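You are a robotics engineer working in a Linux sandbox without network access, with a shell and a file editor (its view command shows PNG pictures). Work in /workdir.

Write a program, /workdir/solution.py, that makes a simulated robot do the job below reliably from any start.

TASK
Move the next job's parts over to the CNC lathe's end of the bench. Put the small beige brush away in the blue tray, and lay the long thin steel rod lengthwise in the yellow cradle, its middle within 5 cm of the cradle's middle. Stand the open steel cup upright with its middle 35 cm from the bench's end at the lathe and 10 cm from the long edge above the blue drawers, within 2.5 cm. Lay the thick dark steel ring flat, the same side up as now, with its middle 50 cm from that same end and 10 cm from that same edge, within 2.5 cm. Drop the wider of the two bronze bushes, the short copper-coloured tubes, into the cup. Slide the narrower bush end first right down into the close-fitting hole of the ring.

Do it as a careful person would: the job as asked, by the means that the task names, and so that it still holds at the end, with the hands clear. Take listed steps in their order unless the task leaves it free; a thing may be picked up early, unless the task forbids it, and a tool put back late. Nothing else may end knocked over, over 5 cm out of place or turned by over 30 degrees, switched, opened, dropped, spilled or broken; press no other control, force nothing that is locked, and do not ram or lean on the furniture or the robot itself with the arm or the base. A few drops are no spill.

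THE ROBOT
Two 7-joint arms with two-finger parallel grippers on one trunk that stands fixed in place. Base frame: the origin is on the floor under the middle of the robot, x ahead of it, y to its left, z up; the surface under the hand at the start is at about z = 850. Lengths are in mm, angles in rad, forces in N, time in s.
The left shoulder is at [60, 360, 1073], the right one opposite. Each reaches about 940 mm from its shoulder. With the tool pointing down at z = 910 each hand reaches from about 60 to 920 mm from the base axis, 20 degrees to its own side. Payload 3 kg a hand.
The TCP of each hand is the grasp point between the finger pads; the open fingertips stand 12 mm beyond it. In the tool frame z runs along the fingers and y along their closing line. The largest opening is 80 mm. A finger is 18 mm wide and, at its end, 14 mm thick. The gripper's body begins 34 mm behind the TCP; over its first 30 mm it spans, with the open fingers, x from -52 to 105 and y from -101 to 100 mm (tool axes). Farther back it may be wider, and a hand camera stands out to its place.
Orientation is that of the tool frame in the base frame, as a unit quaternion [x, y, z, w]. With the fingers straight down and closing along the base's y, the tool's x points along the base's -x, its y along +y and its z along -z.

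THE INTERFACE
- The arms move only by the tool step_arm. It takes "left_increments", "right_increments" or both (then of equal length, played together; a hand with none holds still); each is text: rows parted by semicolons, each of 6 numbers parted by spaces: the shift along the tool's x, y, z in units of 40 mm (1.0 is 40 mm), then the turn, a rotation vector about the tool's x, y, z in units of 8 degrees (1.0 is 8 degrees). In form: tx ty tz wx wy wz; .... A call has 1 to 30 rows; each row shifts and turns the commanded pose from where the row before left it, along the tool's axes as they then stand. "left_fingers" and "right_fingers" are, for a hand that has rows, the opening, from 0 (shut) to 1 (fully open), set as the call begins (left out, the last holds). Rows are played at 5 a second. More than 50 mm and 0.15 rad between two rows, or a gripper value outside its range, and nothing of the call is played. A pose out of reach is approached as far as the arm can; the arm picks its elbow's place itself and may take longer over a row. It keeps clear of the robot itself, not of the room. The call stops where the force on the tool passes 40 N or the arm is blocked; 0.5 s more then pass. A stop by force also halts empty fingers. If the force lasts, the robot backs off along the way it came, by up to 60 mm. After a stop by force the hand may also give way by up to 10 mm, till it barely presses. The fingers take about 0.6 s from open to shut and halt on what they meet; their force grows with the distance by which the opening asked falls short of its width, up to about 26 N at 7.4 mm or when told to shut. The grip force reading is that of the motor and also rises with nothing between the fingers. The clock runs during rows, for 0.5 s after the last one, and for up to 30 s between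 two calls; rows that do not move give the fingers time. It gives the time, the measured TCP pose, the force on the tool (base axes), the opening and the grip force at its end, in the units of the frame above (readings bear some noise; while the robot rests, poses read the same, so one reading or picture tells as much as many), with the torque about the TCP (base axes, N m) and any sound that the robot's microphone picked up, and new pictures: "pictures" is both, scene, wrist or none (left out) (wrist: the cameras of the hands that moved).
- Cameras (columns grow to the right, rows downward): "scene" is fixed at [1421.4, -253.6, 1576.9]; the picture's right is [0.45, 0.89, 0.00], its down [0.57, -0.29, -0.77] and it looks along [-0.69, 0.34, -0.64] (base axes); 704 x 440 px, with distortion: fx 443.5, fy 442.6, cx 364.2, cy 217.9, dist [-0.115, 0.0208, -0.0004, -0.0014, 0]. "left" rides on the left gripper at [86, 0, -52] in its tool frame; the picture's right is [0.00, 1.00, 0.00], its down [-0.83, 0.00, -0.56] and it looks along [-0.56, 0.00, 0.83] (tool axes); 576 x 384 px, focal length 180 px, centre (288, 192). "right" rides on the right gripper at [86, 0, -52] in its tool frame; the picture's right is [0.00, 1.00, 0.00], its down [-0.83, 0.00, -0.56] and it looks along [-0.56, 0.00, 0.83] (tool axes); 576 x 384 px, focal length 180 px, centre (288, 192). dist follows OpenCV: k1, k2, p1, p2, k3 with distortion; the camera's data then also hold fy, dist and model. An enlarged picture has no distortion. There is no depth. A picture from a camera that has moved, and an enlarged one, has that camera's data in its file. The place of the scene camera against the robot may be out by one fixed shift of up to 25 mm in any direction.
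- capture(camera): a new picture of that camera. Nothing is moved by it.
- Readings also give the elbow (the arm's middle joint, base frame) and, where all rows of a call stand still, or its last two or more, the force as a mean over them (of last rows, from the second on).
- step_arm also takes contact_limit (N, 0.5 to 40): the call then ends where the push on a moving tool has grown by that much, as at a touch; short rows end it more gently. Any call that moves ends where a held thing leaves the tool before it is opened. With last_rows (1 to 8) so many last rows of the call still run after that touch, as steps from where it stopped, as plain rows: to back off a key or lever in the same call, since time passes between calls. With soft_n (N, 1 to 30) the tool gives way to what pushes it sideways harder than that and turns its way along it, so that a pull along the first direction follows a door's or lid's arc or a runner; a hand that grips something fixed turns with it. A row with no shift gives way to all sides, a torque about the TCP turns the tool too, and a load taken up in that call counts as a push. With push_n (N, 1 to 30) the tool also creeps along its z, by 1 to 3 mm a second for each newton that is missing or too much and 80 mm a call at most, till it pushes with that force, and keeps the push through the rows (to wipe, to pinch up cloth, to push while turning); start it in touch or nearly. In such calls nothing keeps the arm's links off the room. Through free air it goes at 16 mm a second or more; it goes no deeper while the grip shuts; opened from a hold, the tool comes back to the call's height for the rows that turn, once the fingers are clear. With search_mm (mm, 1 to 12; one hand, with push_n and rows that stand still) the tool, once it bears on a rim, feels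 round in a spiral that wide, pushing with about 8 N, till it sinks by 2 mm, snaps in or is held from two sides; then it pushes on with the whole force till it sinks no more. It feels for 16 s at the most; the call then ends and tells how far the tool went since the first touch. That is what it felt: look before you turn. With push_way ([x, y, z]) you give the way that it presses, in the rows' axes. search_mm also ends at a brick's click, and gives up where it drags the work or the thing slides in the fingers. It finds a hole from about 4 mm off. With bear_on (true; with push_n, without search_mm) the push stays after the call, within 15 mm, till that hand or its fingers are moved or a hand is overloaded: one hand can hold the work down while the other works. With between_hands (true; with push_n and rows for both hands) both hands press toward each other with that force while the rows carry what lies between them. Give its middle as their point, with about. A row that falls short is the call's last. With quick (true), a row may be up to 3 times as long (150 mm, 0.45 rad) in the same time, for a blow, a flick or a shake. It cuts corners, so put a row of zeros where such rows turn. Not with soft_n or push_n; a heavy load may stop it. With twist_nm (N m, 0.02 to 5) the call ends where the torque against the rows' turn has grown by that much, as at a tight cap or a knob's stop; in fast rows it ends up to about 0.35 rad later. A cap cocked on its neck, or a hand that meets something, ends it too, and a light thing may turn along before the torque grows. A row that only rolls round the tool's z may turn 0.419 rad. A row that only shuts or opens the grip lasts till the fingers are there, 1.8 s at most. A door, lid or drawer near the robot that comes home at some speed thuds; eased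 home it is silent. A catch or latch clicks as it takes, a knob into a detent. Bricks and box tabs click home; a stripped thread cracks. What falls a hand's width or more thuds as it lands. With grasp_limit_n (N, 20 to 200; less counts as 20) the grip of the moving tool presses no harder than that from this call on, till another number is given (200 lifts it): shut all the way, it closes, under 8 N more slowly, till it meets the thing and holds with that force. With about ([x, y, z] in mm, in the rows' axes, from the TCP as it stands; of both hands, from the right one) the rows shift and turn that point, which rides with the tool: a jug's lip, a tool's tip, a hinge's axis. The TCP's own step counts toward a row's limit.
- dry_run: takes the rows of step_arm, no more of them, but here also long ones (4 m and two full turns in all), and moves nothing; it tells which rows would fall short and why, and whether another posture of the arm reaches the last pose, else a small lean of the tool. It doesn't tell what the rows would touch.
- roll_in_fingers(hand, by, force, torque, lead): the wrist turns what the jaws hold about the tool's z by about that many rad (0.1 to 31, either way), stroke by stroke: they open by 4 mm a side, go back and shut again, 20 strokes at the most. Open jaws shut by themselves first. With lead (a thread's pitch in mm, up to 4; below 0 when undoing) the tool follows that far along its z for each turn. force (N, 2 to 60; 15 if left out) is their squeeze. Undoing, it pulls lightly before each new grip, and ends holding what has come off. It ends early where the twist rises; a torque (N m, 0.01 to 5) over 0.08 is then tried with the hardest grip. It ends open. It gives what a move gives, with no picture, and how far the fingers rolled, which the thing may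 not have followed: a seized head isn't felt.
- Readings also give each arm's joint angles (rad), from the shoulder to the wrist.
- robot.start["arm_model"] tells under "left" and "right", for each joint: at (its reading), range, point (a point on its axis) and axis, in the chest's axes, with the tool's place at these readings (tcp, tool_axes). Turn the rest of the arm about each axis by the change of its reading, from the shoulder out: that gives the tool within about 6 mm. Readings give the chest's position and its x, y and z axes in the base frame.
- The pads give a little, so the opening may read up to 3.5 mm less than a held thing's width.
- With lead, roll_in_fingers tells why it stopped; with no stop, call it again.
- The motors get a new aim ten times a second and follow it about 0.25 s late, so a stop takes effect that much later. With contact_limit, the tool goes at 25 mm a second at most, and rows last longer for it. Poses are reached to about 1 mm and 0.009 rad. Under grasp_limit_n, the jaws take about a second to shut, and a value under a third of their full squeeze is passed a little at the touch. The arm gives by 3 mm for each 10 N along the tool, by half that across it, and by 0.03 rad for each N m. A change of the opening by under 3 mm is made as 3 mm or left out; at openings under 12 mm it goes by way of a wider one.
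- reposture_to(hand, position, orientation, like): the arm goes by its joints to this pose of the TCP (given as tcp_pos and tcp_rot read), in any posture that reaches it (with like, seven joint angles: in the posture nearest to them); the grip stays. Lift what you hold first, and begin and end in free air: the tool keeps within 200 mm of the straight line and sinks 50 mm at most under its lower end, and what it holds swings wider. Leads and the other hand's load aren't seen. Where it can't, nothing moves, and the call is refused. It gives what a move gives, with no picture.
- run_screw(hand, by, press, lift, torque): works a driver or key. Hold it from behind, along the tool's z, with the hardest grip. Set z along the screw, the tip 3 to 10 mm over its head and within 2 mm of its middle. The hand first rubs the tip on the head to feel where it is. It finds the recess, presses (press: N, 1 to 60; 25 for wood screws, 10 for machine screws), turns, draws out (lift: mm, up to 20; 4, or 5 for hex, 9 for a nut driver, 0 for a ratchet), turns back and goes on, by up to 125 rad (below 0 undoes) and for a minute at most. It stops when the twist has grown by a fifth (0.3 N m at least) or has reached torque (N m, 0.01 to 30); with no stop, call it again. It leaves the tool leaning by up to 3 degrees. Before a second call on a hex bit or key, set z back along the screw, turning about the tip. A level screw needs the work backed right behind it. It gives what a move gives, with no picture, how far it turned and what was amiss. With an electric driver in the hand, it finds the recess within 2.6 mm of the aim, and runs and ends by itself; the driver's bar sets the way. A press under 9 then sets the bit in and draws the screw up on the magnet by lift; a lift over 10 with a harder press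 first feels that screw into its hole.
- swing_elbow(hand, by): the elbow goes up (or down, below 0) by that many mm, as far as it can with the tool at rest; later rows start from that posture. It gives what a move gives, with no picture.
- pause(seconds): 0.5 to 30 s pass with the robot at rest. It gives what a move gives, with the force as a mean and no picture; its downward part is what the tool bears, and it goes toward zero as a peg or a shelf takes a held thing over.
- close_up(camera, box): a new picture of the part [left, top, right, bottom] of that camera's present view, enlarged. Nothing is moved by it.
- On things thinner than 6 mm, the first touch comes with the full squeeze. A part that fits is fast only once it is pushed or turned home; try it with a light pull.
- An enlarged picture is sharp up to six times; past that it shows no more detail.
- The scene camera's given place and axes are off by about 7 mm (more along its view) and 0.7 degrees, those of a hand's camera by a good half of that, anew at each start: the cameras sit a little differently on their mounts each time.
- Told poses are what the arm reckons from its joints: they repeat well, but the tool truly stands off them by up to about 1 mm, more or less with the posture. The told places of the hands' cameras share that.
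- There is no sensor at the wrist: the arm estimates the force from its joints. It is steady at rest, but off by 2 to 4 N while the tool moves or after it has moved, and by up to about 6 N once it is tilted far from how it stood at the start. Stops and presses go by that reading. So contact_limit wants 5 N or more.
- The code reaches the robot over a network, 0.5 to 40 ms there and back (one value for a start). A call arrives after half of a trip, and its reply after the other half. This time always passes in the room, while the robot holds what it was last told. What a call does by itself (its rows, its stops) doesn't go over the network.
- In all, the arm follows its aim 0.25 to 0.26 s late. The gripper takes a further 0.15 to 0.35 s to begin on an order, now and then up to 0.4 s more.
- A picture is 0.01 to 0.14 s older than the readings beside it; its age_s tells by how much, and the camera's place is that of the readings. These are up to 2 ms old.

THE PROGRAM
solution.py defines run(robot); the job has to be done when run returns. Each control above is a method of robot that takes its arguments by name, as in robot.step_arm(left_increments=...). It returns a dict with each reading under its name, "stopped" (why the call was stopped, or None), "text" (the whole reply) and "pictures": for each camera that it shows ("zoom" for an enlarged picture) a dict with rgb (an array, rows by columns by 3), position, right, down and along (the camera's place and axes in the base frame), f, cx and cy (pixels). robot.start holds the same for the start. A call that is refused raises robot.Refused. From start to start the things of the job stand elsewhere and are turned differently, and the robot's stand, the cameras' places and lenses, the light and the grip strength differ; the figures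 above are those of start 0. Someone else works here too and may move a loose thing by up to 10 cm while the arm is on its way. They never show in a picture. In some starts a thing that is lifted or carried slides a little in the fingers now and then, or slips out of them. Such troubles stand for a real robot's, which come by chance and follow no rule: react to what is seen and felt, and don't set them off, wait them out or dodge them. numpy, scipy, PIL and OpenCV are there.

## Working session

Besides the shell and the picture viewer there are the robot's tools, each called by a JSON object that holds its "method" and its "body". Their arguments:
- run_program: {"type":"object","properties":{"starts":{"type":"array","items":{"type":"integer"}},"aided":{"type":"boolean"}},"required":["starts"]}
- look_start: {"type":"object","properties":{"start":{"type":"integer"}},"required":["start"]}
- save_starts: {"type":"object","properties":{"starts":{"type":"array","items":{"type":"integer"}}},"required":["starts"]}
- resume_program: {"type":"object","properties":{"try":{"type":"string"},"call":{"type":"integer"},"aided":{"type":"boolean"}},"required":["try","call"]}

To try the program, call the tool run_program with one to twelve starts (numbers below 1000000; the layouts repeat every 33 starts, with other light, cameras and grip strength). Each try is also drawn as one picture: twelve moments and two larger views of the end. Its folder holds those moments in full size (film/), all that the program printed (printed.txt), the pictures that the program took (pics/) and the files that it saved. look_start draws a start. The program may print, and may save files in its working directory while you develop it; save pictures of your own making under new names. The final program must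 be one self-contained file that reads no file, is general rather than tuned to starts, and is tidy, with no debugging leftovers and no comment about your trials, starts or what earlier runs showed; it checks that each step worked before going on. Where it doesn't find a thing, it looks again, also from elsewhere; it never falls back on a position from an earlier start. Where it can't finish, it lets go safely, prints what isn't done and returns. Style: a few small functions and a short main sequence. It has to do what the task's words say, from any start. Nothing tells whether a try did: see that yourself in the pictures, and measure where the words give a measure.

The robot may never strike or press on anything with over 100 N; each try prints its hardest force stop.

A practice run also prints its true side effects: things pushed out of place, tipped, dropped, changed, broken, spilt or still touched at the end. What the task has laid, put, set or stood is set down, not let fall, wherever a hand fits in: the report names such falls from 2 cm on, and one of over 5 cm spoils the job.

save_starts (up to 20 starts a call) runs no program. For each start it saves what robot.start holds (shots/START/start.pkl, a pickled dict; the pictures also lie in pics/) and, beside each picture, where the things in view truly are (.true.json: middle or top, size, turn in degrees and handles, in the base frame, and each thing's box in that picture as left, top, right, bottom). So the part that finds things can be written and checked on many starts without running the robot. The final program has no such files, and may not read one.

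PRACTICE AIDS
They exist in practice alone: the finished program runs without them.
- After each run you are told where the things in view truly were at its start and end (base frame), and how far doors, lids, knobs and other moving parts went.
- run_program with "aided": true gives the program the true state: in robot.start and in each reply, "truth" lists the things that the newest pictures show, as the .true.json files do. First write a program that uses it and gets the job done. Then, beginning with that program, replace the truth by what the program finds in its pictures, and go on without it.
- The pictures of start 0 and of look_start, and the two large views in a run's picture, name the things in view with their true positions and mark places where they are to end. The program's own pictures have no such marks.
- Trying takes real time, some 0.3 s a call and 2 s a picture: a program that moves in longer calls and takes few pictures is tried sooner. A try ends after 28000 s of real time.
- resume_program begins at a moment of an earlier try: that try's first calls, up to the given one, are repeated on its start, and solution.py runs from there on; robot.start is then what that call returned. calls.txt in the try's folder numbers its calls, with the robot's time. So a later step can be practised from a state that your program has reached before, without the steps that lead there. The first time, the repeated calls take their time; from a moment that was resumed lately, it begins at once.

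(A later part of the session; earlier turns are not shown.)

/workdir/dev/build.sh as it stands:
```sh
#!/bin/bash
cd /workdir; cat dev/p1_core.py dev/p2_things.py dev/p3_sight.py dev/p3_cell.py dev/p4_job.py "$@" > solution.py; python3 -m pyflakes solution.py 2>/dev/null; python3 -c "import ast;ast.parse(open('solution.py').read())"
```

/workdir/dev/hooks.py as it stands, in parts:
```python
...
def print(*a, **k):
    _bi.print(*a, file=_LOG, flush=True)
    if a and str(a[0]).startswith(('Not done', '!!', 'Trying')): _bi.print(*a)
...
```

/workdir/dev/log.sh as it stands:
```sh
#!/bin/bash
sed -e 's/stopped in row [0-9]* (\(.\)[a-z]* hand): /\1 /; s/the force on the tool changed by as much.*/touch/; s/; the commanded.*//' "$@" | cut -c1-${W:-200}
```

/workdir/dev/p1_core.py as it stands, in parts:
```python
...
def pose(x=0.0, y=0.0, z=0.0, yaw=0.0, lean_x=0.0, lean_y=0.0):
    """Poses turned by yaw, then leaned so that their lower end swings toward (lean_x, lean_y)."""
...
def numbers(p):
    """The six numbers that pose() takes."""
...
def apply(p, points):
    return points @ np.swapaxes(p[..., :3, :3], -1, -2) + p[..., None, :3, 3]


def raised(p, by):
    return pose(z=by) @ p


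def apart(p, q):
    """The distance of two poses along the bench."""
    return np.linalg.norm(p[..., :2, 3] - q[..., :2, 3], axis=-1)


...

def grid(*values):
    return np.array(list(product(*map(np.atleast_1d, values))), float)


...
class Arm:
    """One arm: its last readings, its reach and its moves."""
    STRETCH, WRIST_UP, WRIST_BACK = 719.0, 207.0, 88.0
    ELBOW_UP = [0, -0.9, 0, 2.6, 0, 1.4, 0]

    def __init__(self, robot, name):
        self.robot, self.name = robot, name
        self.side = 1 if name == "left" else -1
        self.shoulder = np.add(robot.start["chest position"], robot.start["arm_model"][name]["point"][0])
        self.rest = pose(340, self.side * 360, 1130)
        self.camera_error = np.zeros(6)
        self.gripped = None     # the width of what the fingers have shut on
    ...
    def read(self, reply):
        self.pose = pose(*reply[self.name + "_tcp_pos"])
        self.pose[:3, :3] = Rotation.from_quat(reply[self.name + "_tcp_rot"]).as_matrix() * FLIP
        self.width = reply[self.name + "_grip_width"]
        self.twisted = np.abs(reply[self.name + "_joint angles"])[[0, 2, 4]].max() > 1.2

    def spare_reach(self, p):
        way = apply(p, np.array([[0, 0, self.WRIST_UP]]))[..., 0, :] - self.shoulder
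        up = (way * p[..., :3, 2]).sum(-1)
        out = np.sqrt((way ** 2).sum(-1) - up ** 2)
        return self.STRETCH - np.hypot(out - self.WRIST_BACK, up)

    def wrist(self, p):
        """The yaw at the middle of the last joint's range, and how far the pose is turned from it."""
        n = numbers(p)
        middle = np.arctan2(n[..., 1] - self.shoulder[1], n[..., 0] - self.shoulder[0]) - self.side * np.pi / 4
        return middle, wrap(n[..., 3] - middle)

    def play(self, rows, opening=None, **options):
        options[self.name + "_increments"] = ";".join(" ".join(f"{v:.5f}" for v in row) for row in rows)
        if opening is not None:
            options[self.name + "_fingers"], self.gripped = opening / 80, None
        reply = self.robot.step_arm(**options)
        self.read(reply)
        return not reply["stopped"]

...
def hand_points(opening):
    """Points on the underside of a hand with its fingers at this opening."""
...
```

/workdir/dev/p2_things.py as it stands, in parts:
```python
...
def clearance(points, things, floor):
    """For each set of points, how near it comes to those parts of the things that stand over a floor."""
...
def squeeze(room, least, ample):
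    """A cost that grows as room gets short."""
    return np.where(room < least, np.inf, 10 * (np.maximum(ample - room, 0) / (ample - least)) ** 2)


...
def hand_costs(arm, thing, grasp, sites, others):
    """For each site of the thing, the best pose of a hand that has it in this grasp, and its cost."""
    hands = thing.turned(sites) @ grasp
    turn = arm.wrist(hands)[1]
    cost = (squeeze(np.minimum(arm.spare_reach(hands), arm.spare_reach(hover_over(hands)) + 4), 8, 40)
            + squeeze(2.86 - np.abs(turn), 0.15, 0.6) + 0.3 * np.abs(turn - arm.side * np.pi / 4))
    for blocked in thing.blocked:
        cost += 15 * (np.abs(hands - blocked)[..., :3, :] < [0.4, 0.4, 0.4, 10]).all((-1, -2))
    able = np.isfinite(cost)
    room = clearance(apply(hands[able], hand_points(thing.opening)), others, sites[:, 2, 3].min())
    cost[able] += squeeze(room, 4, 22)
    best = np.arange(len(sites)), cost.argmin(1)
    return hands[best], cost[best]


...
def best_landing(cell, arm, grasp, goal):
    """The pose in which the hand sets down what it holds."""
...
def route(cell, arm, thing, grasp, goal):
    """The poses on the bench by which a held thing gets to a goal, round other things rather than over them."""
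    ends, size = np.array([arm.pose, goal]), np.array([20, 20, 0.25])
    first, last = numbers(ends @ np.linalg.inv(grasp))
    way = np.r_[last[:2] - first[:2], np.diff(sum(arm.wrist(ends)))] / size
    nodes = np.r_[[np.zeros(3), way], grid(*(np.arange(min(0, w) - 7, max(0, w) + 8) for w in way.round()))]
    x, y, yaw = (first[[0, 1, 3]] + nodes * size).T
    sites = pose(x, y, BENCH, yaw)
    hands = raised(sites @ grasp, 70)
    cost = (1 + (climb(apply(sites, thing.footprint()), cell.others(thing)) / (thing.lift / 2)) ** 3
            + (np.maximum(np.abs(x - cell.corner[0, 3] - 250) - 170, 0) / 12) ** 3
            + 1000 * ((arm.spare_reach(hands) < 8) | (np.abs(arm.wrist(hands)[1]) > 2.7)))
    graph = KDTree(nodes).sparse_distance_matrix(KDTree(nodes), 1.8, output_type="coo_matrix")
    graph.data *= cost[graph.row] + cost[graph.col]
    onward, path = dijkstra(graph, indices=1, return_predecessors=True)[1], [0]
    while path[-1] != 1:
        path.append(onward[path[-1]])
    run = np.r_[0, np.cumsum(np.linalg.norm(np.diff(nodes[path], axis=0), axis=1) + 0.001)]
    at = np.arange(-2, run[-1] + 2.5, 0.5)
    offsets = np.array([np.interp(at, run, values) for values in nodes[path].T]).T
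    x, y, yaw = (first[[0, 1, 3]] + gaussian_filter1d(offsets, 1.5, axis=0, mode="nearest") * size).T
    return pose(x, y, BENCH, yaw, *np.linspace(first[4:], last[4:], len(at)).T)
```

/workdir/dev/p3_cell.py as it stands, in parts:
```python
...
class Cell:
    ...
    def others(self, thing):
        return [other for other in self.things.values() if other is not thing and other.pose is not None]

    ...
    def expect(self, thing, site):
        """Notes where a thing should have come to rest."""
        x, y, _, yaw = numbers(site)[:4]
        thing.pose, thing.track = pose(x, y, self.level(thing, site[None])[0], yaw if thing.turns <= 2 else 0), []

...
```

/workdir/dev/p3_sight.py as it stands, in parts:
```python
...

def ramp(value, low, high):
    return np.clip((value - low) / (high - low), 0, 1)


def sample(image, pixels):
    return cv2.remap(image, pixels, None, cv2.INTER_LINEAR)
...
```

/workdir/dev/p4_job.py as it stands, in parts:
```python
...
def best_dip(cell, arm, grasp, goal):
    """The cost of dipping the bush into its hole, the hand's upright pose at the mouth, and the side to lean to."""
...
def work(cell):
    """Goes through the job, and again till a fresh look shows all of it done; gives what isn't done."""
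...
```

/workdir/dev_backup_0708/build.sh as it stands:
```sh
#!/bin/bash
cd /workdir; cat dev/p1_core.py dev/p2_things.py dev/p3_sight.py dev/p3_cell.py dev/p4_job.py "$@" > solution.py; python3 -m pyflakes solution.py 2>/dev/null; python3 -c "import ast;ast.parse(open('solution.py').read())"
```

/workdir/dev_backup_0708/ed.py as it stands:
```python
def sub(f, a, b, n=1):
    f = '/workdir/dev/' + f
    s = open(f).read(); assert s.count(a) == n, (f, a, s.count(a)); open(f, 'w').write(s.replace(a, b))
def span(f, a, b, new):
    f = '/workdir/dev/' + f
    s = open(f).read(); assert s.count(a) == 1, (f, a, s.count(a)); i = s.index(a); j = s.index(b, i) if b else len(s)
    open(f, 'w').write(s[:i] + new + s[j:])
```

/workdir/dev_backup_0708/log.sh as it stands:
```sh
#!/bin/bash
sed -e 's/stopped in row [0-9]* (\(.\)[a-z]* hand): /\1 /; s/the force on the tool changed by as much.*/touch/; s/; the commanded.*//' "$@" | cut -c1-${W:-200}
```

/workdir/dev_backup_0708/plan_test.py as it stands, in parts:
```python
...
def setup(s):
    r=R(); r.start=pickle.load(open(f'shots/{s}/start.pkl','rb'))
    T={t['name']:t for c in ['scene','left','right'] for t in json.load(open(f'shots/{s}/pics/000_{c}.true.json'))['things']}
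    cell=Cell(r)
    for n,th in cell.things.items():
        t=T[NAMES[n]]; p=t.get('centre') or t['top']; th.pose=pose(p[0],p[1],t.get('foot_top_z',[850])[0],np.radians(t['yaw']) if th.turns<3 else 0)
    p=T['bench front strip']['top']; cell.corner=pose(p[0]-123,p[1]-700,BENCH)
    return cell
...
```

```bash
cd /workdir; grep -c joints runs/022_start*/log.txt | tr '\n' ' '; echo; grep -h -B3 -A3 -E "joints|short" runs/022_start108/log.txt | cut -c1-220 | head -60; echo; grep -E "joints|short" runs/022_start*/log.txt | grep -v start108 | cut -c6-200 | head -30
```

```text
runs/022_start101/log.txt:8 runs/022_start102/log.txt:3 runs/022_start103/log.txt:0 runs/022_start104/log.txt:4 runs/022_start105/log.txt:5 runs/022_start106/log.txt:0 runs/022_start107/log.txt:0 runs/022_start108/log.txt:42 runs/022_start109/log.txt:0 runs/022_start110/log.txt:6 runs/022_start111/log.txt:0 runs/022_start75/log.txt:9 
    [39] look r BRUS 0.83 [-0.1 -0.5  0.   0. ]
brush left direct [551.51  59.48 877.76   0.79   0.46   0.47] [-28.15   0.    27.76   0.     0.66  -0.  ]
    [43] look l BRUS 0.79 [-0.7 -1.2  0.   0. ]
      [44] joints left [ 1.05  0.32 -0.38  2.13 -0.78  0.82  2.07] [551.  59. 923.]
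    [45] look l BRUS None [45.9 39.8  0.  -0. ]
   replan
      [46] joints left [ 1.05  0.21 -0.36  2.12 -0.76  0.92  1.99] [551.  59. 980.]
    [48] look l 
brush left direct [588.39  37.56 877.76  -2.34  -0.46  -0.48] [-28.15   0.    27.76   0.     0.66  -0.  ]
    [50] look l BRUS 0.63 [ 3.2 -0.7  0.   0. ]
    [52] look l BRUS 0.75 [ 3.7 -0.7  0.   0. ]
      [57] joints left [ 1.19  0.61 -0.61  1.84  2.66 -0.4  -1.8 ] [587. 115. 913.]
      [58] joints left [ 0.27  1.    0.21  0.92  2.83 -0.58 -2.95] [773. 101. 909.]
      [58] short ['left hand out of reach, approached as far as the arm can: row 25 (row 25: joint 5, 6 at its end (1 is at the shoulder); short by 10.0 mm and 0.0 rad)']
      [59] joints left [ 0.27  1.    0.21  0.93  2.82 -0.56 -2.94] [774. 102. 908.]
      [59] short ['left hand out of reach, approached as far as the arm can: row 1 (row 1: joint 5, 6 at its end (1 is at the shoulder); short by 11.0 mm and 0.0 rad)']
Trying again, as the arm does not get there with the brush.
      [60] joints left [ 1.21  0.55 -0.56  1.94  2.48 -0.37 -1.66] [570. 110. 915.]
      [61] joints left [ 1.22  0.34 -0.67  2.27  1.68  0.45 -1.94] [556.  63. 904.]
    [62] look l HELD [ 1.7 -1.  -2.6] tilt 0 w 35.6
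      [63] joints left [ 1.22  0.34 -0.67  2.27  1.68  0.45 -1.94] [557.  65. 903.]
      [64] stop [557.3, 64.7, 878.8] [-0.1, -1.6, 0.0] 35.6 stopped in row 15 (left hand): the force on the tool changed by as much as was asked; the commanded pose now l
      [64] joints left [ 1.19  0.4  -0.64  2.25  1.77  0.48 -2.02] [557.  65. 879.]
      [65] stop [557.3, 64.7, 878.8] [0.0, -2.3, -0.2] 35.6 stopped in row 3 (left hand): the force on the tool changed by as much as was asked; the commanded pose now li
      [65] joints left [ 1.19  0.4  -0.64  2.25  1.76  0.48 -2.02] [557.  65. 879.]
   set down gap 1.0
      [66] joints left [ 1.19  0.4  -0.64  2.25  1.76  0.48 -2.02] [557.  65. 879.]
      [67] joints left [ 1.25  0.12 -0.7   2.32  1.3   0.38 -1.64] [558.  65. 980.]
      [68] joints left [ 1.25  0.12 -0.7   2.32  1.3   0.38 -1.64] [558.  65. 980.]
    [69] look l BRUS 0.68 [ 1.7 -0.6  0.   3.1]
brush left direct [557.77  64.28 877.76  -1.06   0.33  -0.58] [-28.15   0.    27.76   0.     0.66  -0.  ]
      [72] joints left [ 0.73  0.1  -0.16  2.33  1.22  0.32 -1.59] [557.  64. 979.]
    [73] look l BRUS 0.66 [ 1.1 -0.9  0.   3.1]
      [74] joints left [ 0.7   0.22 -0.12  2.28  1.51  0.31 -1.88] [558.  65. 924.]
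    [75] look l BRUS 0.6 [ 1.1 -0.3  0.   3.1]
      [76] joints left [ 0.7   0.24 -0.12  2.27  1.53  0.31 -1.9 ] [558.  63. 918.]
      [77] joints left [ 0.68  0.34 -0.1   2.24  1.69  0.32 -2.06] [557.  64. 878.]
      [78] joints left [ 0.68  0.34 -0.1   2.24  1.69  0.32 -2.07] [557.  64. 878.]
      [79] joints left [ 0.68  0.27 -0.1   2.26  1.59  0.31 -1.96] [557.  64. 903.]
      [80] joints left [ 1.78  1.09 -1.26  2.16  1.05  0.43  0.35] [622. 112. 917.]
      [81] joints left [ 0.86  1.16 -0.81  1.2   1.21  0.51 -0.57] [868.  88. 910.]
      [82] joints left [ 0.64  1.23 -0.88  0.95  1.14  0.65 -0.44] [932. 192. 951.]
    [83] look l TRAY 0.67 [0.4 4.3 0.  3.1] | HELD [ 1.2  0.2 -1.2] tilt 0 w 35.6
      [84] joints left [ 0.64  1.29 -0.84  0.94  1.15  0.58 -0.42] [928. 186. 907.]
      [85] stop [928.1, 184.7, 882.2] [-0.3, -2.9, 0.6] 35.6 stopped in row 15 (left hand): the force on the tool changed by as much as was asked; the commanded pose now l
      [85] joints left [ 0.62  1.33 -0.81  0.92  1.16  0.54 -0.44] [928. 185. 882.]
      [86] joints left [ 0.61  1.33 -0.81  0.91  1.15  0.54 -0.43] [928. 185. 882.]
   set down gap 0.4
      [87] joints left [ 0.61  1.33 -0.81  0.92  1.15  0.54 -0.43] [928. 185. 882.]
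      [88] joints left [ 0.64  1.18 -0.86  0.96  1.05  0.66 -0.38] [930. 185. 976.]
      [89] joints left [ 0.64  1.18 -0.86  0.96  1.05  0.66 -0.38] [930. 185. 976.]
    [90] look l BRUS 0.73 [-2.6 -0.1  0.  -3.1]
rod left relay [607.54 370.24 864.    -1.06  -0.    -0.  ] [-28.     0.    14.     3.14  -0.    -0.  ]
      [91] joints left [ 0.64  1.18 -0.86  0.96  1.05  0.66 -0.38] [930. 185. 979.]
      [92] joints left [ 1.23  0.38 -1.31  2.16  0.48  0.93 -1.42] [607. 370. 980.]
    [93] look l ROD 0.65 [-0.7 -0.5  0.   0. ]
      [94] joints left [ 1.07  0.5  -1.11  2.19  0.64  0.82 -1.51] [606. 366. 909.]
    [95] look l ROD 0.7 [-1.2 -1.   0.   0. ]
      [96] joints left [ 1.06  0.52 -1.09  2.19  0.64  0.81 -1.51] [607. 366. 904.]
      [99] joints left [ 1.2   0.41 -1.26  2.17  0.5   0.9  -1.42] [607. 366. 964.]

022_start101/log.txt:      [47] joints left [ 1.13  0.49 -0.43  2.04 -0.71  0.76  2.09] [559.  28. 878.]
022_start101/log.txt:      [48] joints left [ 1.13  0.49 -0.43  2.04 -0.71  0.76  2.08] [559.  29. 878.]
022_start101/log.txt:      [49] joints left [ 1.13  0.44 -0.43  2.04 -0.71  0.8   2.06] [559.  28. 902.]
022_start101/log.txt:      [50] joints left [-0.8   1.02  1.18  2.17 -1.02  0.32 -0.34] [598.  61. 903.]
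022_start101/log.txt:      [51] joints left [-1.03  1.36  1.39  1.74 -0.72  1.13 -1.34] [691. 254. 910.]
022_start101/log.txt:      [72] joints left [-0.82  0.69  1.17  2.03 -1.06  1.03 -1.26] [645. 246. 922.]
022_start101/log.txt:      [80] joints left [-0.18  0.73  1.03  1.6  -0.68  1.44 -0.06] [586.  15. 980.]
022_start101/log.txt:      [81] joints left [-0.18  0.73  1.03  1.6  -0.68  1.44 -0.06] [586.  15. 980.]
022_start102/log.txt:      [54] joints left [-0.16  0.44  0.81  1.94 -1.14  1.11  2.03] [636. 102. 980.]
022_start102/log.txt:      [56] joints left [ 0.25  0.44  0.32  1.95 -1.07  0.93  2.07] [638. 101. 923.]
022_start102/log.txt:      [58] joints left [ 0.25  0.45  0.32  1.95 -1.07  0.92  2.08] [637. 100. 917.]
022_start104/log.txt:      [60] joints left [-0.2   0.57  0.61  2.02 -1.05  0.44  1.12] [653. 100. 878.]
022_start104/log.txt:      [61] joints left [-0.2   0.57  0.6   2.02 -1.05  0.45  1.12] [653. 100. 878.]
022_start104/log.txt:      [64] joints left [-0.58  0.7   1.04  1.85 -0.73  0.63  0.04] [708. 108. 980.]
022_start104/log.txt:      [65] joints left [-0.58  0.7   1.04  1.85 -0.73  0.63  0.05] [708. 108. 980.]
022_start105/log.txt:      [72] joints left [-0.69  0.4   1.07  2.27 -0.53  0.74 -1.6 ] [550. 161. 908.]
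022_start105/log.txt:      [74] joints left [-0.63  0.44  1.01  2.26 -0.59  0.72 -1.56] [552. 160. 889.]
022_start105/log.txt:      [78] joints left [-0.89  0.23  1.3   2.23 -0.28  0.87 -1.77] [552. 161. 980.]
022_start105/log.txt:      [79] joints left [-0.89  0.23  1.3   2.23 -0.28  0.87 -1.77] [552. 161. 980.]
022_start105/log.txt:      [81] joints left [-2.3   1.14  2.57  2.65 -0.52  1.57  0.58] [ 339.  359. 1130.]
022_start110/log.txt:      [43] joints left [ 0.07  0.48  0.57  1.97 -1.13  0.7   1.68] [617.  15. 924.]
022_start110/log.txt:      [45] joints left [ 0.08  0.49  0.56  1.97 -1.14  0.7   1.7 ] [617.  16. 918.]
022_start110/log.txt:      [46] joints left [ 0.12  0.56  0.51  1.95 -1.22  0.66  1.77] [618.  16. 878.]
022_start110/log.txt:      [47] joints left [ 0.12  0.56  0.51  1.95 -1.22  0.66  1.77] [618.  16. 878.]
022_start110/log.txt:      [48] joints left [ 0.07  0.52  0.56  1.96 -1.18  0.69  1.73] [617.  16. 903.]
022_start110/log.txt:      [79] joints left [-2.22  1.19  2.52  2.64 -0.58  1.61  0.64] [ 340.  361. 1130.]
022_start75/log.txt:      [44] joints left [ 1.03  0.32 -0.36  2.13 -0.79  0.82  2.07] [551.  59. 923.]
022_start75/log.txt:      [46] joints left [ 1.04  0.22 -0.35  2.12 -0.77  0.92  2.  ] [551.  58. 980.]
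022_start75/log.txt:      [49] joints left [ 1.05  0.22 -0.36  2.12 -0.76  0.92  1.99] [552.  59. 980.]
022_start75/log.txt:      [51] joints left [ 1.03  0.32 -0.36  2.13 -0.8   0.82  2.08] [551.  58. 923.]
```

```bash
cd /workdir; for s in 107 111; do echo == $s; grep -n -A22 "^narrow bush" runs/022_start$s/log.txt | W=150 dev/log.sh | head -42; done
```

```text
== 107
60:narrow bush left direct [655.72 231.36 880.    -0.26  -0.    -0.  ] [ 0.  0. 30.  0. -0. -0.]
61-    [151] look l NARR 0.8 [-0.9 -0.3  0. ]
62-    [153] look l NARR 0.8 [-1.3 -0.1  0. ]
63-    [160] look l RING 0.7 [-0.3  0.4  0. ] | HELD [-0.8 -1.1 -0.5] tilt 0 w 31.5
64-      [162] stop [606.2, -114.9, 908.9] [-0.1, 1.1, 2.2] 31.2 l touch
65-      [163] stop [606.0, -114.6, 908.9] [0.1, 1.1, 2.6] 31.2 l touch
66-      [165] stop [616.6, -104.7, 905.2] [-2.1, -0.8, 1.2] 31.2 l touch
67-   slide face 0.1 depth -0.1 side -1
68-Trying again, as the narrow bush does not go in.
69-    [168] look l HELD [-1.9 -1.5  0.1] tilt 1 w 31.2
70-      [170] stop [648.6, 19.4, 880.1] [-0.4, 1.2, 1.7] 31.2 l touch
71-      [171] stop [648.4, 19.8, 880.1] [-0.6, 1.5, 1.5] 31.2 l touch
72-   set down gap 0.1
73-    [175] look l NARR 0.8 [-0.4 -0.6  0. ]
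74:narrow bush left direct [647.6   19.44 880.    -0.52  -0.    -0.  ] [ 0.  0. 30.  0. -0. -0.]
75-    [177] look l NARR 0.8 [-0.6 -0.7  0. ]
76-    [179] look l NARR 0.8 [-0.4 -0.7  0. ]
77-    [185] look l RING 0.69 [-0.3  0.4  0. ] | HELD [-0.6 -1.2  0.4] tilt 0 w 31.2
78-      [187] stop [601.1, -117.9, 908.5] [-1.0, 1.4, 0.7] 31.2 l touch
79-      [188] stop [601.4, -118.8, 908.6] [-1.1, 0.7, 0.0] 31.2 l touch
80-   slide face -0.2 depth 14.8 side -1
81-   press 0.4
82-    [197] look l NARR 0.83 [ 0.4 -3.3  0. ]
83-    [200] look l 
84-    [204] look r 
85-    [206] look r 
86-    [208] look r 
87-    [210] look r 
88-    [212] look r 
89-END {'brush': ([931.0, 295.0, 871.0], 169.0, 0), 'tray': ([938.0, 281.0, 854.0], 145.0, None), 'rod': ([790.0, -191.0, 868.0], 90.0, 0), 'cup': ([6
90-real 1056 cpu 64
== 111
64:narrow bush right direct [550.4  148.42 880.     0.79  -0.    -0.  ] [ 0.  0. 30.  0. -0. -0.]
65-    [157] look r NARR 0.82 [-0.   0.1  0. ]
66-    [159] look r NARR 0.8 [-0.2 -0.   0. ]
67-    [166] look r RING 0.72 [0.8 0.5 0. ] | HELD [-0.1 -0.4 -0.5] tilt 0 w 31.3
68-      [168] stop [609.4, -81.5, 909.0] [2.4, 1.9, -0.5] 31.3 r touch
69-      [169] stop [609.4, -81.5, 909.0] [2.1, 1.8, -0.6] 31.3 r touch
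70-      [171] stop [616.9, -95.2, 904.4] [1.0, -0.1, -2.1] 31.3 r touch
71-   slide face 0.2 depth 0.8 side 1
72-Trying again, as the narrow bush does not go in.
73-    [174] look r HELD [ 0.5 -0.2  0.3] tilt 0 w 31.3
74-      [176] stop [608.8, 20.6, 880.3] [1.7, 0.6, 1.4] 31.3 r touch
75-      [177] stop [609.2, 20.6, 880.3] [1.0, 1.6, 1.0] 31.3 r touch
76-   set down gap 0.3
77-    [181] look r NARR 0.83 [0.  0.1 0. ]
78:narrow bush left direct [608.94  20.07 880.    -0.52  -0.    -0.  ] [ 0.  0. 30.  0. -0. -0.]
79-    [185] look l NARR 0.81 [-0.4 -0.   0. ]
80-    [187] look l NARR 0.8 [-0.5 -0.1  0. ]
81-    [193] look l RING 0.74 [ 0.6 -0.3  0. ] | HELD [-0.7  0.7 -1.1] tilt 1 w 31.7
82-      [195] stop [602.4, -111.0, 909.4] [0.6, 0.7, 2.4] 31.7 l touch
83-      [196] stop [601.9, -111.9, 909.2] [0.9, 1.2, 2.4] 31.7 l touch
84-      [198] stop [612.8, -100.7, 896.1] [0.6, 1.3, -0.4] 31.7 l touch
85-      [199] stop [612.8, -100.7, 895.6] [0.3, 1.8, 1.0] 31.7 l touch
86-   slide face 0.4 depth 9.8 side -1
87-   press 0.2
88-    [206] look l NARR 0.82 [ 0.2  0.2 -0.5]
89-    [209] look l 
90-    [213] look r 
91-    [215] look r 
92-    [217] look r 
93-    [219] look r 
94-    [221] look r 
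95-END {'brush': ([848.0, 136.0, 871.0], -42.0, 0), 'tray': ([852.0, 121.0, 854.0], 101.0, None), 'rod': ([790.0, -191.0, 868.0], 89.0, 0), 'cup': ([6
96-real 1000 cpu 61
```

```bash
cd /workdir/dev; cat > /tmp/e.py <<'EOF'
import sys; sys.path.insert(0,'/workdir/dev')
from ed import *
sub('p1_core.py', '''    STRETCH, WRIST_UP, WRIST_BACK = 719.0, 207.0, 88.0
''', '''    UPPER_ARM, FOREARM, FOREARM_KINK, WRIST_UP, WRIST_BACK = 326.5, 392.5, 0.21, 207.0, 88.0
''')
span('p1_core.py', '    def spare_reach(', '    def wrist(', '''    def to_wrist(self, p):
        return p[..., :3, 3] + self.WRIST_UP * p[..., :3, 2] - self.shoulder

    def spare_reach(self, p):
        way = self.to_wrist(p)
        up = (way * p[..., :3, 2]).sum(-1)
        out = np.sqrt((way ** 2).sum(-1) - up ** 2)
        return self.UPPER_ARM + self.FOREARM - np.hypot(out - self.WRIST_BACK, up)

    def straightness(self, p):
        """From 0 to 1, how near the hand comes to the line of the forearm, where the wrist would flip."""
        x, y, up = np.moveaxis(self.to_wrist(p), -1, 0)
        out = np.hypot(x, y) - self.WRIST_BACK
        far = np.hypot(out, up)
        inner = np.arccos(np.minimum((far ** 2 + self.FOREARM ** 2 - self.UPPER_ARM ** 2) / (2 * far * self.FOREARM), 1))
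        lean = -(p[..., 0, 2] * x + p[..., 1, 2] * y) / np.hypot(x, y)
        return ramp(np.pi / 2 + np.arctan2(up, out) - inner - self.FOREARM_KINK - lean, 0.55, 0)

''')
sub('p3_sight.py', '''def ramp(value, low, high):
    return np.clip((value - low) / (high - low), 0, 1)


''', '')
sub('p1_core.py', '''def grid(*values):''', '''def ramp(value, low, high):
    return np.clip((value - low) / (high - low), 0, 1)


def grid(*values):''')
sub('p2_things.py', '''            + squeeze(2.86 - np.abs(turn), 0.15, 0.6) + 0.3 * np.abs(turn - arm.side * np.pi / 4))
''', '''            + squeeze(2.86 - np.abs(turn), 0.15, 0.6) + 0.3 * np.abs(turn - arm.side * np.pi / 4)
            + 20 * arm.straightness(hands) ** 2)
''')
sub('p2_things.py', '''            + 1000 * ((arm.spare''', '''            + 60 * arm.straightness(hands) ** 3 + 1000 * ((arm.spare''')
EOF
python3 /tmp/e.py; ./build.sh dev/hooks.py; cat plan_test.py; cat route_test.py
```

```text
import pickle,json,sys,time,numpy as np
np.set_printoptions(suppress=True, linewidth=200)
exec(''.join(open('dev/'+f).read() for f in ['p1_core.py','p2_things.py','p3_sight.py','p3_cell.py','p4_job.py']))
NAMES = {"cradle": "yellow cradle", "tray": "bush tray", "brush": "small hand brush", "rod": "long drift", "cup": "steel housing",
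         "ring": "ring gauge", "wide bush": "large bronze bush", "narrow bush": "small bronze bush"}
class R: pass
def shift(cell, arm, grasp, hand, goal):
    thing=goal.thing; arm.pose=hand
    land=best_landing(cell,arm,grasp,goal); extra=''
    if goal.deliver is slide_in:
        cost,land,side=best_dip(cell,arm,grasp,goal); extra=' dip %.1f'%cost
    cl=[clearance(apply(h[None],hand_points(thing.opening)),cell.others(thing),(h@np.linalg.inv(grasp))[2,3])[0] for h in (hand,land)]
    out.append('%s %s l%d c%d/%d r%d/%d'%(thing.name[:3],arm.name[0],np.degrees(np.linalg.norm(numbers(land)[4:])),*cl,arm.spare_reach(hand),arm.spare_reach(land))+extra)
    cell.expect(thing,land@np.linalg.inv(grasp))
Cell.find=lambda s,t:0
def setup(s):
    r=R(); r.start=pickle.load(open(f'shots/{s}/start.pkl','rb'))
    T={t['name']:t for c in ['scene','left','right'] for t in json.load(open(f'shots/{s}/pics/000_{c}.true.json'))['things']}
    cell=Cell(r)
    for n,th in cell.things.items():
        t=T[NAMES[n]]; p=t.get('centre') or t['top']; th.pose=pose(p[0],p[1],t.get('foot_top_z',[850])[0],np.radians(t['yaw']) if th.turns<3 else 0)
    p=T['bench front strip']['top']; cell.corner=pose(p[0]-123,p[1]-700,BENCH)
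    return cell
if __name__=='__main__':
  for s in map(int,sys.argv[1:]):
    out=[]; t=time.time(); tr=work(setup(s)); print(s,'|'.join(out),tr,'%.0fs'%(time.time()-t))
import sys; sys.argv, S = sys.argv[:1], sys.argv[1:]
exec(open('dev/plan_test.py').read().split("if __name__")[0])
def px(p): return np.c_[(700 - p[..., 1].ravel()) * .45, (1080 - p[..., 0].ravel()) * .45].astype(np.int32)
def outline(im, th, P, col):
    for x, y, a, b, r, h in th.blocks[:1] + [k for k in th.blocks[1:] if k[5] > 40]:
        pts = circle(a, 0, 16) if r else np.array([[a, b, 0], [-a, b, 0], [-a, -b, 0], [a, -b, 0]])
        cv2.polylines(im, [px(apply(P @ pose(x, y), pts))], True, col, 1)
def shift(cell, arm, grasp, hand, goal):
    thing = goal.thing; arm.pose = hand; t = time.time()
    land = best_dip(cell, arm, grasp, goal)[1] if goal.deliver is slide_in else best_landing(cell, arm, grasp, goal)
    arm.holds = lambda: True
    def rise(h): arm.pose = raised(arm.pose, h - arm.pose[2, 3]); return True
    def follow(path):
        st = np.linalg.inv(path[:-1]) @ path[1:]; sites = path @ np.linalg.inv(grasp); lift = sites[:, 2, 3] - BENCH
        out.append('%s %d rows %.0f/%.2f lift %d/%d %.1fs' % (thing.name[:3], len(st), np.linalg.norm(st[:, :3, 3], axis=1).max(), Rotation.from_matrix(st[:, :3, :3]).magnitude().max(), np.median(lift), lift.max(), time.time() - t))
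        assert np.abs(path[-1] - land)[:2].max() < .5
        if thing.name in ('brush', 'rod'):
            for s_ in sites[::5]: outline(im, thing, s_, (0, 140, 255) if thing.name == 'brush' else (170, 220, 170))
        for p, l in zip(px(sites[:, :3, 3]), lift): cv2.circle(im, tuple(map(int, p)), 1, (0, 0, 255) if l > thing.lift + 8 else (255, 0, 0), -1)
        return True
    arm.rise, arm.follow = rise, follow
    haul(cell, arm, thing, grasp, lifted(land, grasp, 75 if goal.host else 0))
    cell.expect(thing, land @ np.linalg.inv(grasp))
ims = []
for s in map(int, S):
    out = []; cell = setup(s); im = np.full((270, 520, 3), 255, np.uint8)
    for th in cell.things.values(): outline(im, th, th.pose, (0, 0, 0))
    cv2.line(im, *map(tuple, px(np.array([[cell.corner[0, 3], 700], [cell.corner[0, 3], -600]])).tolist()), (0, 0, 0))
    work(cell); print(s, '|'.join(out)); ims.append(im)
cv2.imwrite('/tmp/r.png', np.vstack([np.hstack(ims[i:i + 2]) for i in range(0, len(ims), 2)]))
```

```bash
cd /workdir; ls shots | tr '\n' ' '; export OMP_NUM_THREADS=1 OPENBLAS_NUM_THREADS=1; cat > dev/str_test.py <<'EOF'
import sys; sys.argv, S = sys.argv[:1], sys.argv[1:]
exec(open('dev/plan_test.py').read().split("if __name__")[0])
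true_s = Arm.straightness
def shift(cell, arm, grasp, hand, goal):
    thing = goal.thing; arm.pose = hand
    land = best_dip(cell, arm, grasp, goal)[1] if goal.deliver is slide_in else best_landing(cell, arm, grasp, goal)
    way = route(cell, arm, thing, grasp, land) @ grasp
    st = true_s(arm, raised(way, 25))
    cl=[clearance(apply(h[None],hand_points(thing.opening)),cell.others(thing),(h@np.linalg.inv(grasp))[2,3])[0] for h in (hand,land)]
    out.append('%s%s %.1f c%d/%d' % (thing.name[:2], arm.name[0], st.max(), *cl))
    cell.expect(thing, land @ np.linalg.inv(grasp))
for s in map(int, S):
    for mode in (0, 1):
        Arm.straightness = true_s if mode else (lambda self, p: np.zeros(p.shape[:-2]))
        out = []; cell = setup(s); tr = work(cell); print(s, mode, '|'.join(out), tr or '')
EOF
nproc; for s in 0 1 2 3 4 5 6 7 8 9 10 11 12 13 14 15 16 17 18 19; do echo $s; done | xargs -P 4 -n 5 python3 dev/str_test.py | sort -n | cut -c1-150
```

```text
0 1 10 11 12 13 14 15 16 17 18 19 2 3 4 5 6 7 8 9 1
0 0 brr 0.0 c22/15|brl 0.7 c21/12|rol 0.0 c54/18|ror 0.0 c22/20|cur 0.0 c39/37|ril 0.0 c29/21|wil 0.1 c60/60|nal 0.0 c60/27 
0 1 brr 0.0 c22/23|brl 0.4 c53/9|rol 0.0 c54/18|ror 0.0 c22/20|cur 0.0 c39/37|ril 0.0 c29/21|wil 0.1 c60/60|nal 0.0 c60/27 
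1 0 brr 0.9 c19/9|rol 0.0 c60/18|ror 0.0 c18/25|cur 0.0 c39/29|rir 0.0 c25/42|wir 0.0 c29/60|nal 0.0 c60/27 
1 1 brr 0.2 c17/10|rol 0.0 c60/18|ror 0.0 c18/25|cur 0.0 c39/29|rir 0.0 c25/42|wir 0.0 c29/60|nal 0.0 c60/27 
2 0 brr 0.0 c27/37|brl 1.0 c25/15|rol 0.0 c18/18|ror 0.0 c23/25|cur 0.0 c60/37|ril 0.0 c29/21|wir 0.0 c56/60|nal 0.0 c60/27 
2 1 brr 0.0 c27/37|brl 0.4 c25/15|rol 0.0 c18/18|ror 0.0 c23/25|cur 0.0 c60/37|ril 0.0 c29/21|wir 0.0 c56/60|nal 0.0 c60/27 
3 0 brr 0.0 c22/19|brl 1.0 c19/5|rol 0.0 c18/23|ror 0.0 c23/36|cur 0.0 c53/37|ril 0.0 c33/21|wil 0.0 c29/34|wir 0.0 c25/60|nal 0.0 c60/27 
3 1 brr 0.0 c22/25|brl 0.3 c19/5|rol 0.0 c18/23|ror 0.0 c23/36|cur 0.0 c53/37|ril 0.0 c33/21|wil 0.0 c29/34|wir 0.0 c25/60|nal 0.0 c60/27 
4 0 brr 0.0 c27/18|brl 0.0 c18/14|rol 0.0 c60/23|ror 0.0 c23/25|cur 0.0 c27/37|ril 0.0 c27/21|wir 0.0 c28/60|nar 0.0 c60/29 
4 1 brr 0.0 c27/18|brl 0.0 c18/14|rol 0.0 c60/23|ror 0.0 c23/25|cur 0.0 c27/37|ril 0.0 c27/21|wir 0.0 c28/60|nar 0.0 c60/29 
5 0 brr 0.0 c27/25|brl 0.4 c34/10|rol 0.0 c41/23|ror 0.0 c23/25|cur 0.0 c53/53|rir 0.0 c23/42|wil 0.0 c37/39|wir 0.0 c23/60|nal 0.0 c60/27 
5 1 brr 0.0 c27/24|brl 0.3 c27/10|rol 0.0 c41/23|ror 0.0 c23/25|cur 0.0 c53/53|rir 0.0 c23/42|wil 0.0 c37/39|wir 0.0 c23/60|nal 0.0 c60/27 
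6 0 brl 0.8 c9/10|rol 0.0 c60/23|ror 0.0 c23/25|cur 0.0 c59/37|rir 0.0 c21/42|wil 0.0 c36/60|nal 0.0 c60/27 
6 1 brr 0.0 c27/24|brl 0.0 c19/13|rol 0.0 c60/23|ror 0.0 c23/25|cur 0.0 c59/37|rir 0.0 c21/42|wil 0.0 c36/60|nal 0.0 c60/27 
7 0 brr 0.0 c32/15|brl 0.0 c25/10|ror 0.0 c13/25|cur 0.0 c40/37|ril 0.0 c29/21|wir 0.0 c28/60|nal 0.0 c46/27 
7 1 brr 0.0 c32/15|brl 0.0 c25/10|ror 0.0 c13/25|cur 0.0 c40/37|ril 0.0 c29/21|wir 0.0 c28/60|nal 0.0 c46/27 
8 0 brr 0.0 c27/17|brl 0.3 c19/10|ror 0.0 c8/20|cur 0.0 c60/37|ril 0.0 c38/21|wil 0.3 c22/60|nal 0.0 c60/27 
8 1 brr 0.0 c27/17|brl 0.3 c19/10|ror 0.0 c8/20|cur 0.0 c60/37|ril 0.0 c38/21|wil 0.2 c46/60|nal 0.0 c60/27 
9 0 brr 0.0 c27/28|brl 0.9 c25/15|rol 0.0 c60/30|ror 0.0 c30/25|cur 0.0 c60/37|rir 0.0 c44/42|wil 0.2 c24/60|nal 0.0 c60/27 
9 1 brr 0.0 c27/28|brl 0.4 c25/15|rol 0.0 c60/30|ror 0.0 c30/25|cur 0.0 c60/37|rir 0.0 c44/42|wil 0.2 c22/60|nal 0.0 c60/27 
10 0 brr 0.0 c27/23|brl 0.0 c23/10|rol 0.0 c60/26|ror 0.0 c26/40|cur 0.0 c22/53|rir 0.0 c25/42|wir 0.0 c26/60|nar 0.0 c60/29 
10 1 brr 0.0 c27/23|brl 0.0 c23/10|rol 0.0 c60/26|ror 0.0 c26/40|cur 0.0 c22/53|rir 0.0 c25/42|wir 0.0 c26/60|nar 0.0 c60/29 
11 0 brr 0.0 c27/24|brl 0.6 c22/8|rol 0.0 c60/26|ror 0.0 c26/40|cur 0.0 c34/28|ril 0.0 c28/20|wil 0.2 c22/60|nar 0.0 c60/29 
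11 1 brr 0.0 c27/30|brl 0.3 c22/8|rol 0.0 c60/26|ror 0.0 c26/40|cur 0.0 c34/28|ril 0.0 c28/20|wil 0.1 c33/60|nar 0.0 c60/29 
12 0 brr 0.0 c27/25|brl 0.0 c25/11|rol 0.0 c36/26|ror 0.0 c26/25|cur 0.0 c42/37|rir 0.0 c23/42|wil 0.4 c60/60|nar 0.0 c60/29 
12 1 brr 0.0 c27/25|brl 0.0 c25/11|rol 0.0 c36/26|ror 0.0 c26/25|cur 0.0 c42/37|rir 0.0 c23/42|wil 0.2 c60/60|nar 0.0 c60/29 
13 0 brr 0.0 c27/23|brl 0.7 c32/9|rol 0.0 c60/30|ror 0.0 c30/40|cur 0.0 c27/53|rir 0.0 c57/42|wir 0.0 c31/60|nal 0.0 c60/27 
13 1 brr 0.0 c27/23|brl 0.2 c32/10|rol 0.0 c60/30|ror 0.0 c30/40|cur 0.0 c27/53|rir 0.0 c57/42|wir 0.0 c31/60|nal 0.0 c60/27 
14 0 brr 0.0 c27/25|brl 0.2 c27/10|rol 0.0 c60/23|ror 0.0 c23/25|cur 0.4 c35/24|rir 0.0 c30/42|wir 0.0 c30/60|nal 0.0 c60/27 
14 1 brr 0.0 c27/25|brl 0.2 c27/10|rol 0.0 c60/23|ror 0.0 c23/25|cur 0.0 c35/30|rir 0.0 c30/42|wir 0.0 c30/60|nal 0.0 c60/27 
15 0 brr 0.0 c27/23|brl 0.1 c22/13|rol 0.0 c18/23|ror 0.0 c23/40|cur 0.0 c22/53|rir 0.0 c27/42|wir 0.0 c29/60|nal 0.0 c60/27 
15 1 brr 0.0 c27/22|brl 0.0 c27/13|rol 0.0 c18/23|ror 0.0 c23/40|cur 0.0 c22/53|rir 0.0 c27/42|wir 0.0 c29/60|nal 0.0 c60/27 
16 0 brr 0.0 c27/30|brl 0.8 c20/5|ror 0.0 c18/20|cur 0.0 c60/53|ril 0.0 c30/21|wil 0.0 c41/39|wir 0.0 c23/60|nal 0.0 c60/27 
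16 1 brr 0.0 c27/30|brl 0.4 c20/5|ror 0.0 c18/20|cur 0.0 c60/53|ril 0.0 c30/21|wil 0.0 c41/39|wir 0.0 c23/60|nal 0.0 c60/27 
17 0 brr 0.0 c27/22|brl 0.3 c30/13|rol 0.0 c60/26|ror 0.0 c26/25|cur 0.0 c60/37|ril 0.0 c26/20|wir 0.4 c19/60|nal 0.0 c60/27 
17 1 brr 0.0 c27/19|brl 0.0 c17/13|rol 0.0 c60/26|ror 0.0 c26/25|cur 0.0 c60/37|ril 0.0 c26/20|wir 0.2 c19/60|nal 0.0 c60/27 
18 0 brr 0.0 c22/21|brl 0.7 c21/21|rol 0.0 c18/20|ror 0.0 c29/20|cur 0.0 c60/37|ril 0.1 c17/24|wil 0.0 c29/29|wir 0.0 c27/60|nal 0.0 c60/27 
18 1 brr 0.0 c22/44|brl 0.1 c35/21|rol 0.0 c18/20|ror 0.0 c29/20|cur 0.0 c60/37|ril 0.1 c17/24|wil 0.0 c29/29|wir 0.0 c27/60|nal 0.0 c60/27 
19 0 brr 0.1 c22/14|brl 0.0 c9/10|rol 0.0 c60/23|ror 0.0 c23/20|cur 0.0 c43/37|rir 0.0 c59/42|wir 0.3 c60/60|nal 0.0 c60/27 
19 1 brr 0.1 c22/14|brl 0.0 c9/10|rol 0.0 c60/23|ror 0.0 c23/20|cur 0.0 c43/37|rir 0.0 c59/42|wir 0.1 c60/52|nal 0.0 c60/27 
```

```bash
cd /workdir; cat > dev/x_drop.py <<'EOF'

# ---- injected drops at the worst places
_haul, _DONE = haul, set()
_RANGE = {'brush': ('tray', 45, 110), 'wide bush': ('cup', 12, 50), 'narrow bush': ('ring', 6, 50)}
def haul(cell, arm, thing, grasp, goal):
    if thing.name not in _RANGE or thing.name in _DONE or apart(goal @ np.linalg.inv(grasp), cell.things[_RANGE[thing.name][0]].pose) > 45:
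        return _haul(cell, arm, thing, grasp, goal)
    host, lo, hi = _RANGE[thing.name]
    at = np.random.default_rng(int(abs(arm.pose[0, 3]) * 1000)).uniform(lo, hi)
    follow = arm.follow
    def f(path, **o):
        d = apart(path @ np.linalg.inv(grasp), cell.things[host].pose)
        if len(path) < 14 or d.min() > at: return follow(path, **o)
        k = max(int(np.argmax(d < at)), 1); _DONE.add(thing.name); held = arm.gripped
        follow(path[:k + 1]); print('!! drop', thing.name, round(d[k]), numbers(path[k] @ np.linalg.inv(grasp)).round(1))
        arm.play(np.zeros((4, 6)), min(80, thing.width + 8)); arm.play(np.zeros((4, 6)), 0); arm.gripped = held
        return False
    arm.follow = f
    try: return _haul(cell, arm, thing, grasp, goal)
    finally: del arm.follow
EOF
dev/build.sh dev/hooks.py dev/x_drop.py
```

```text
(no output)
```

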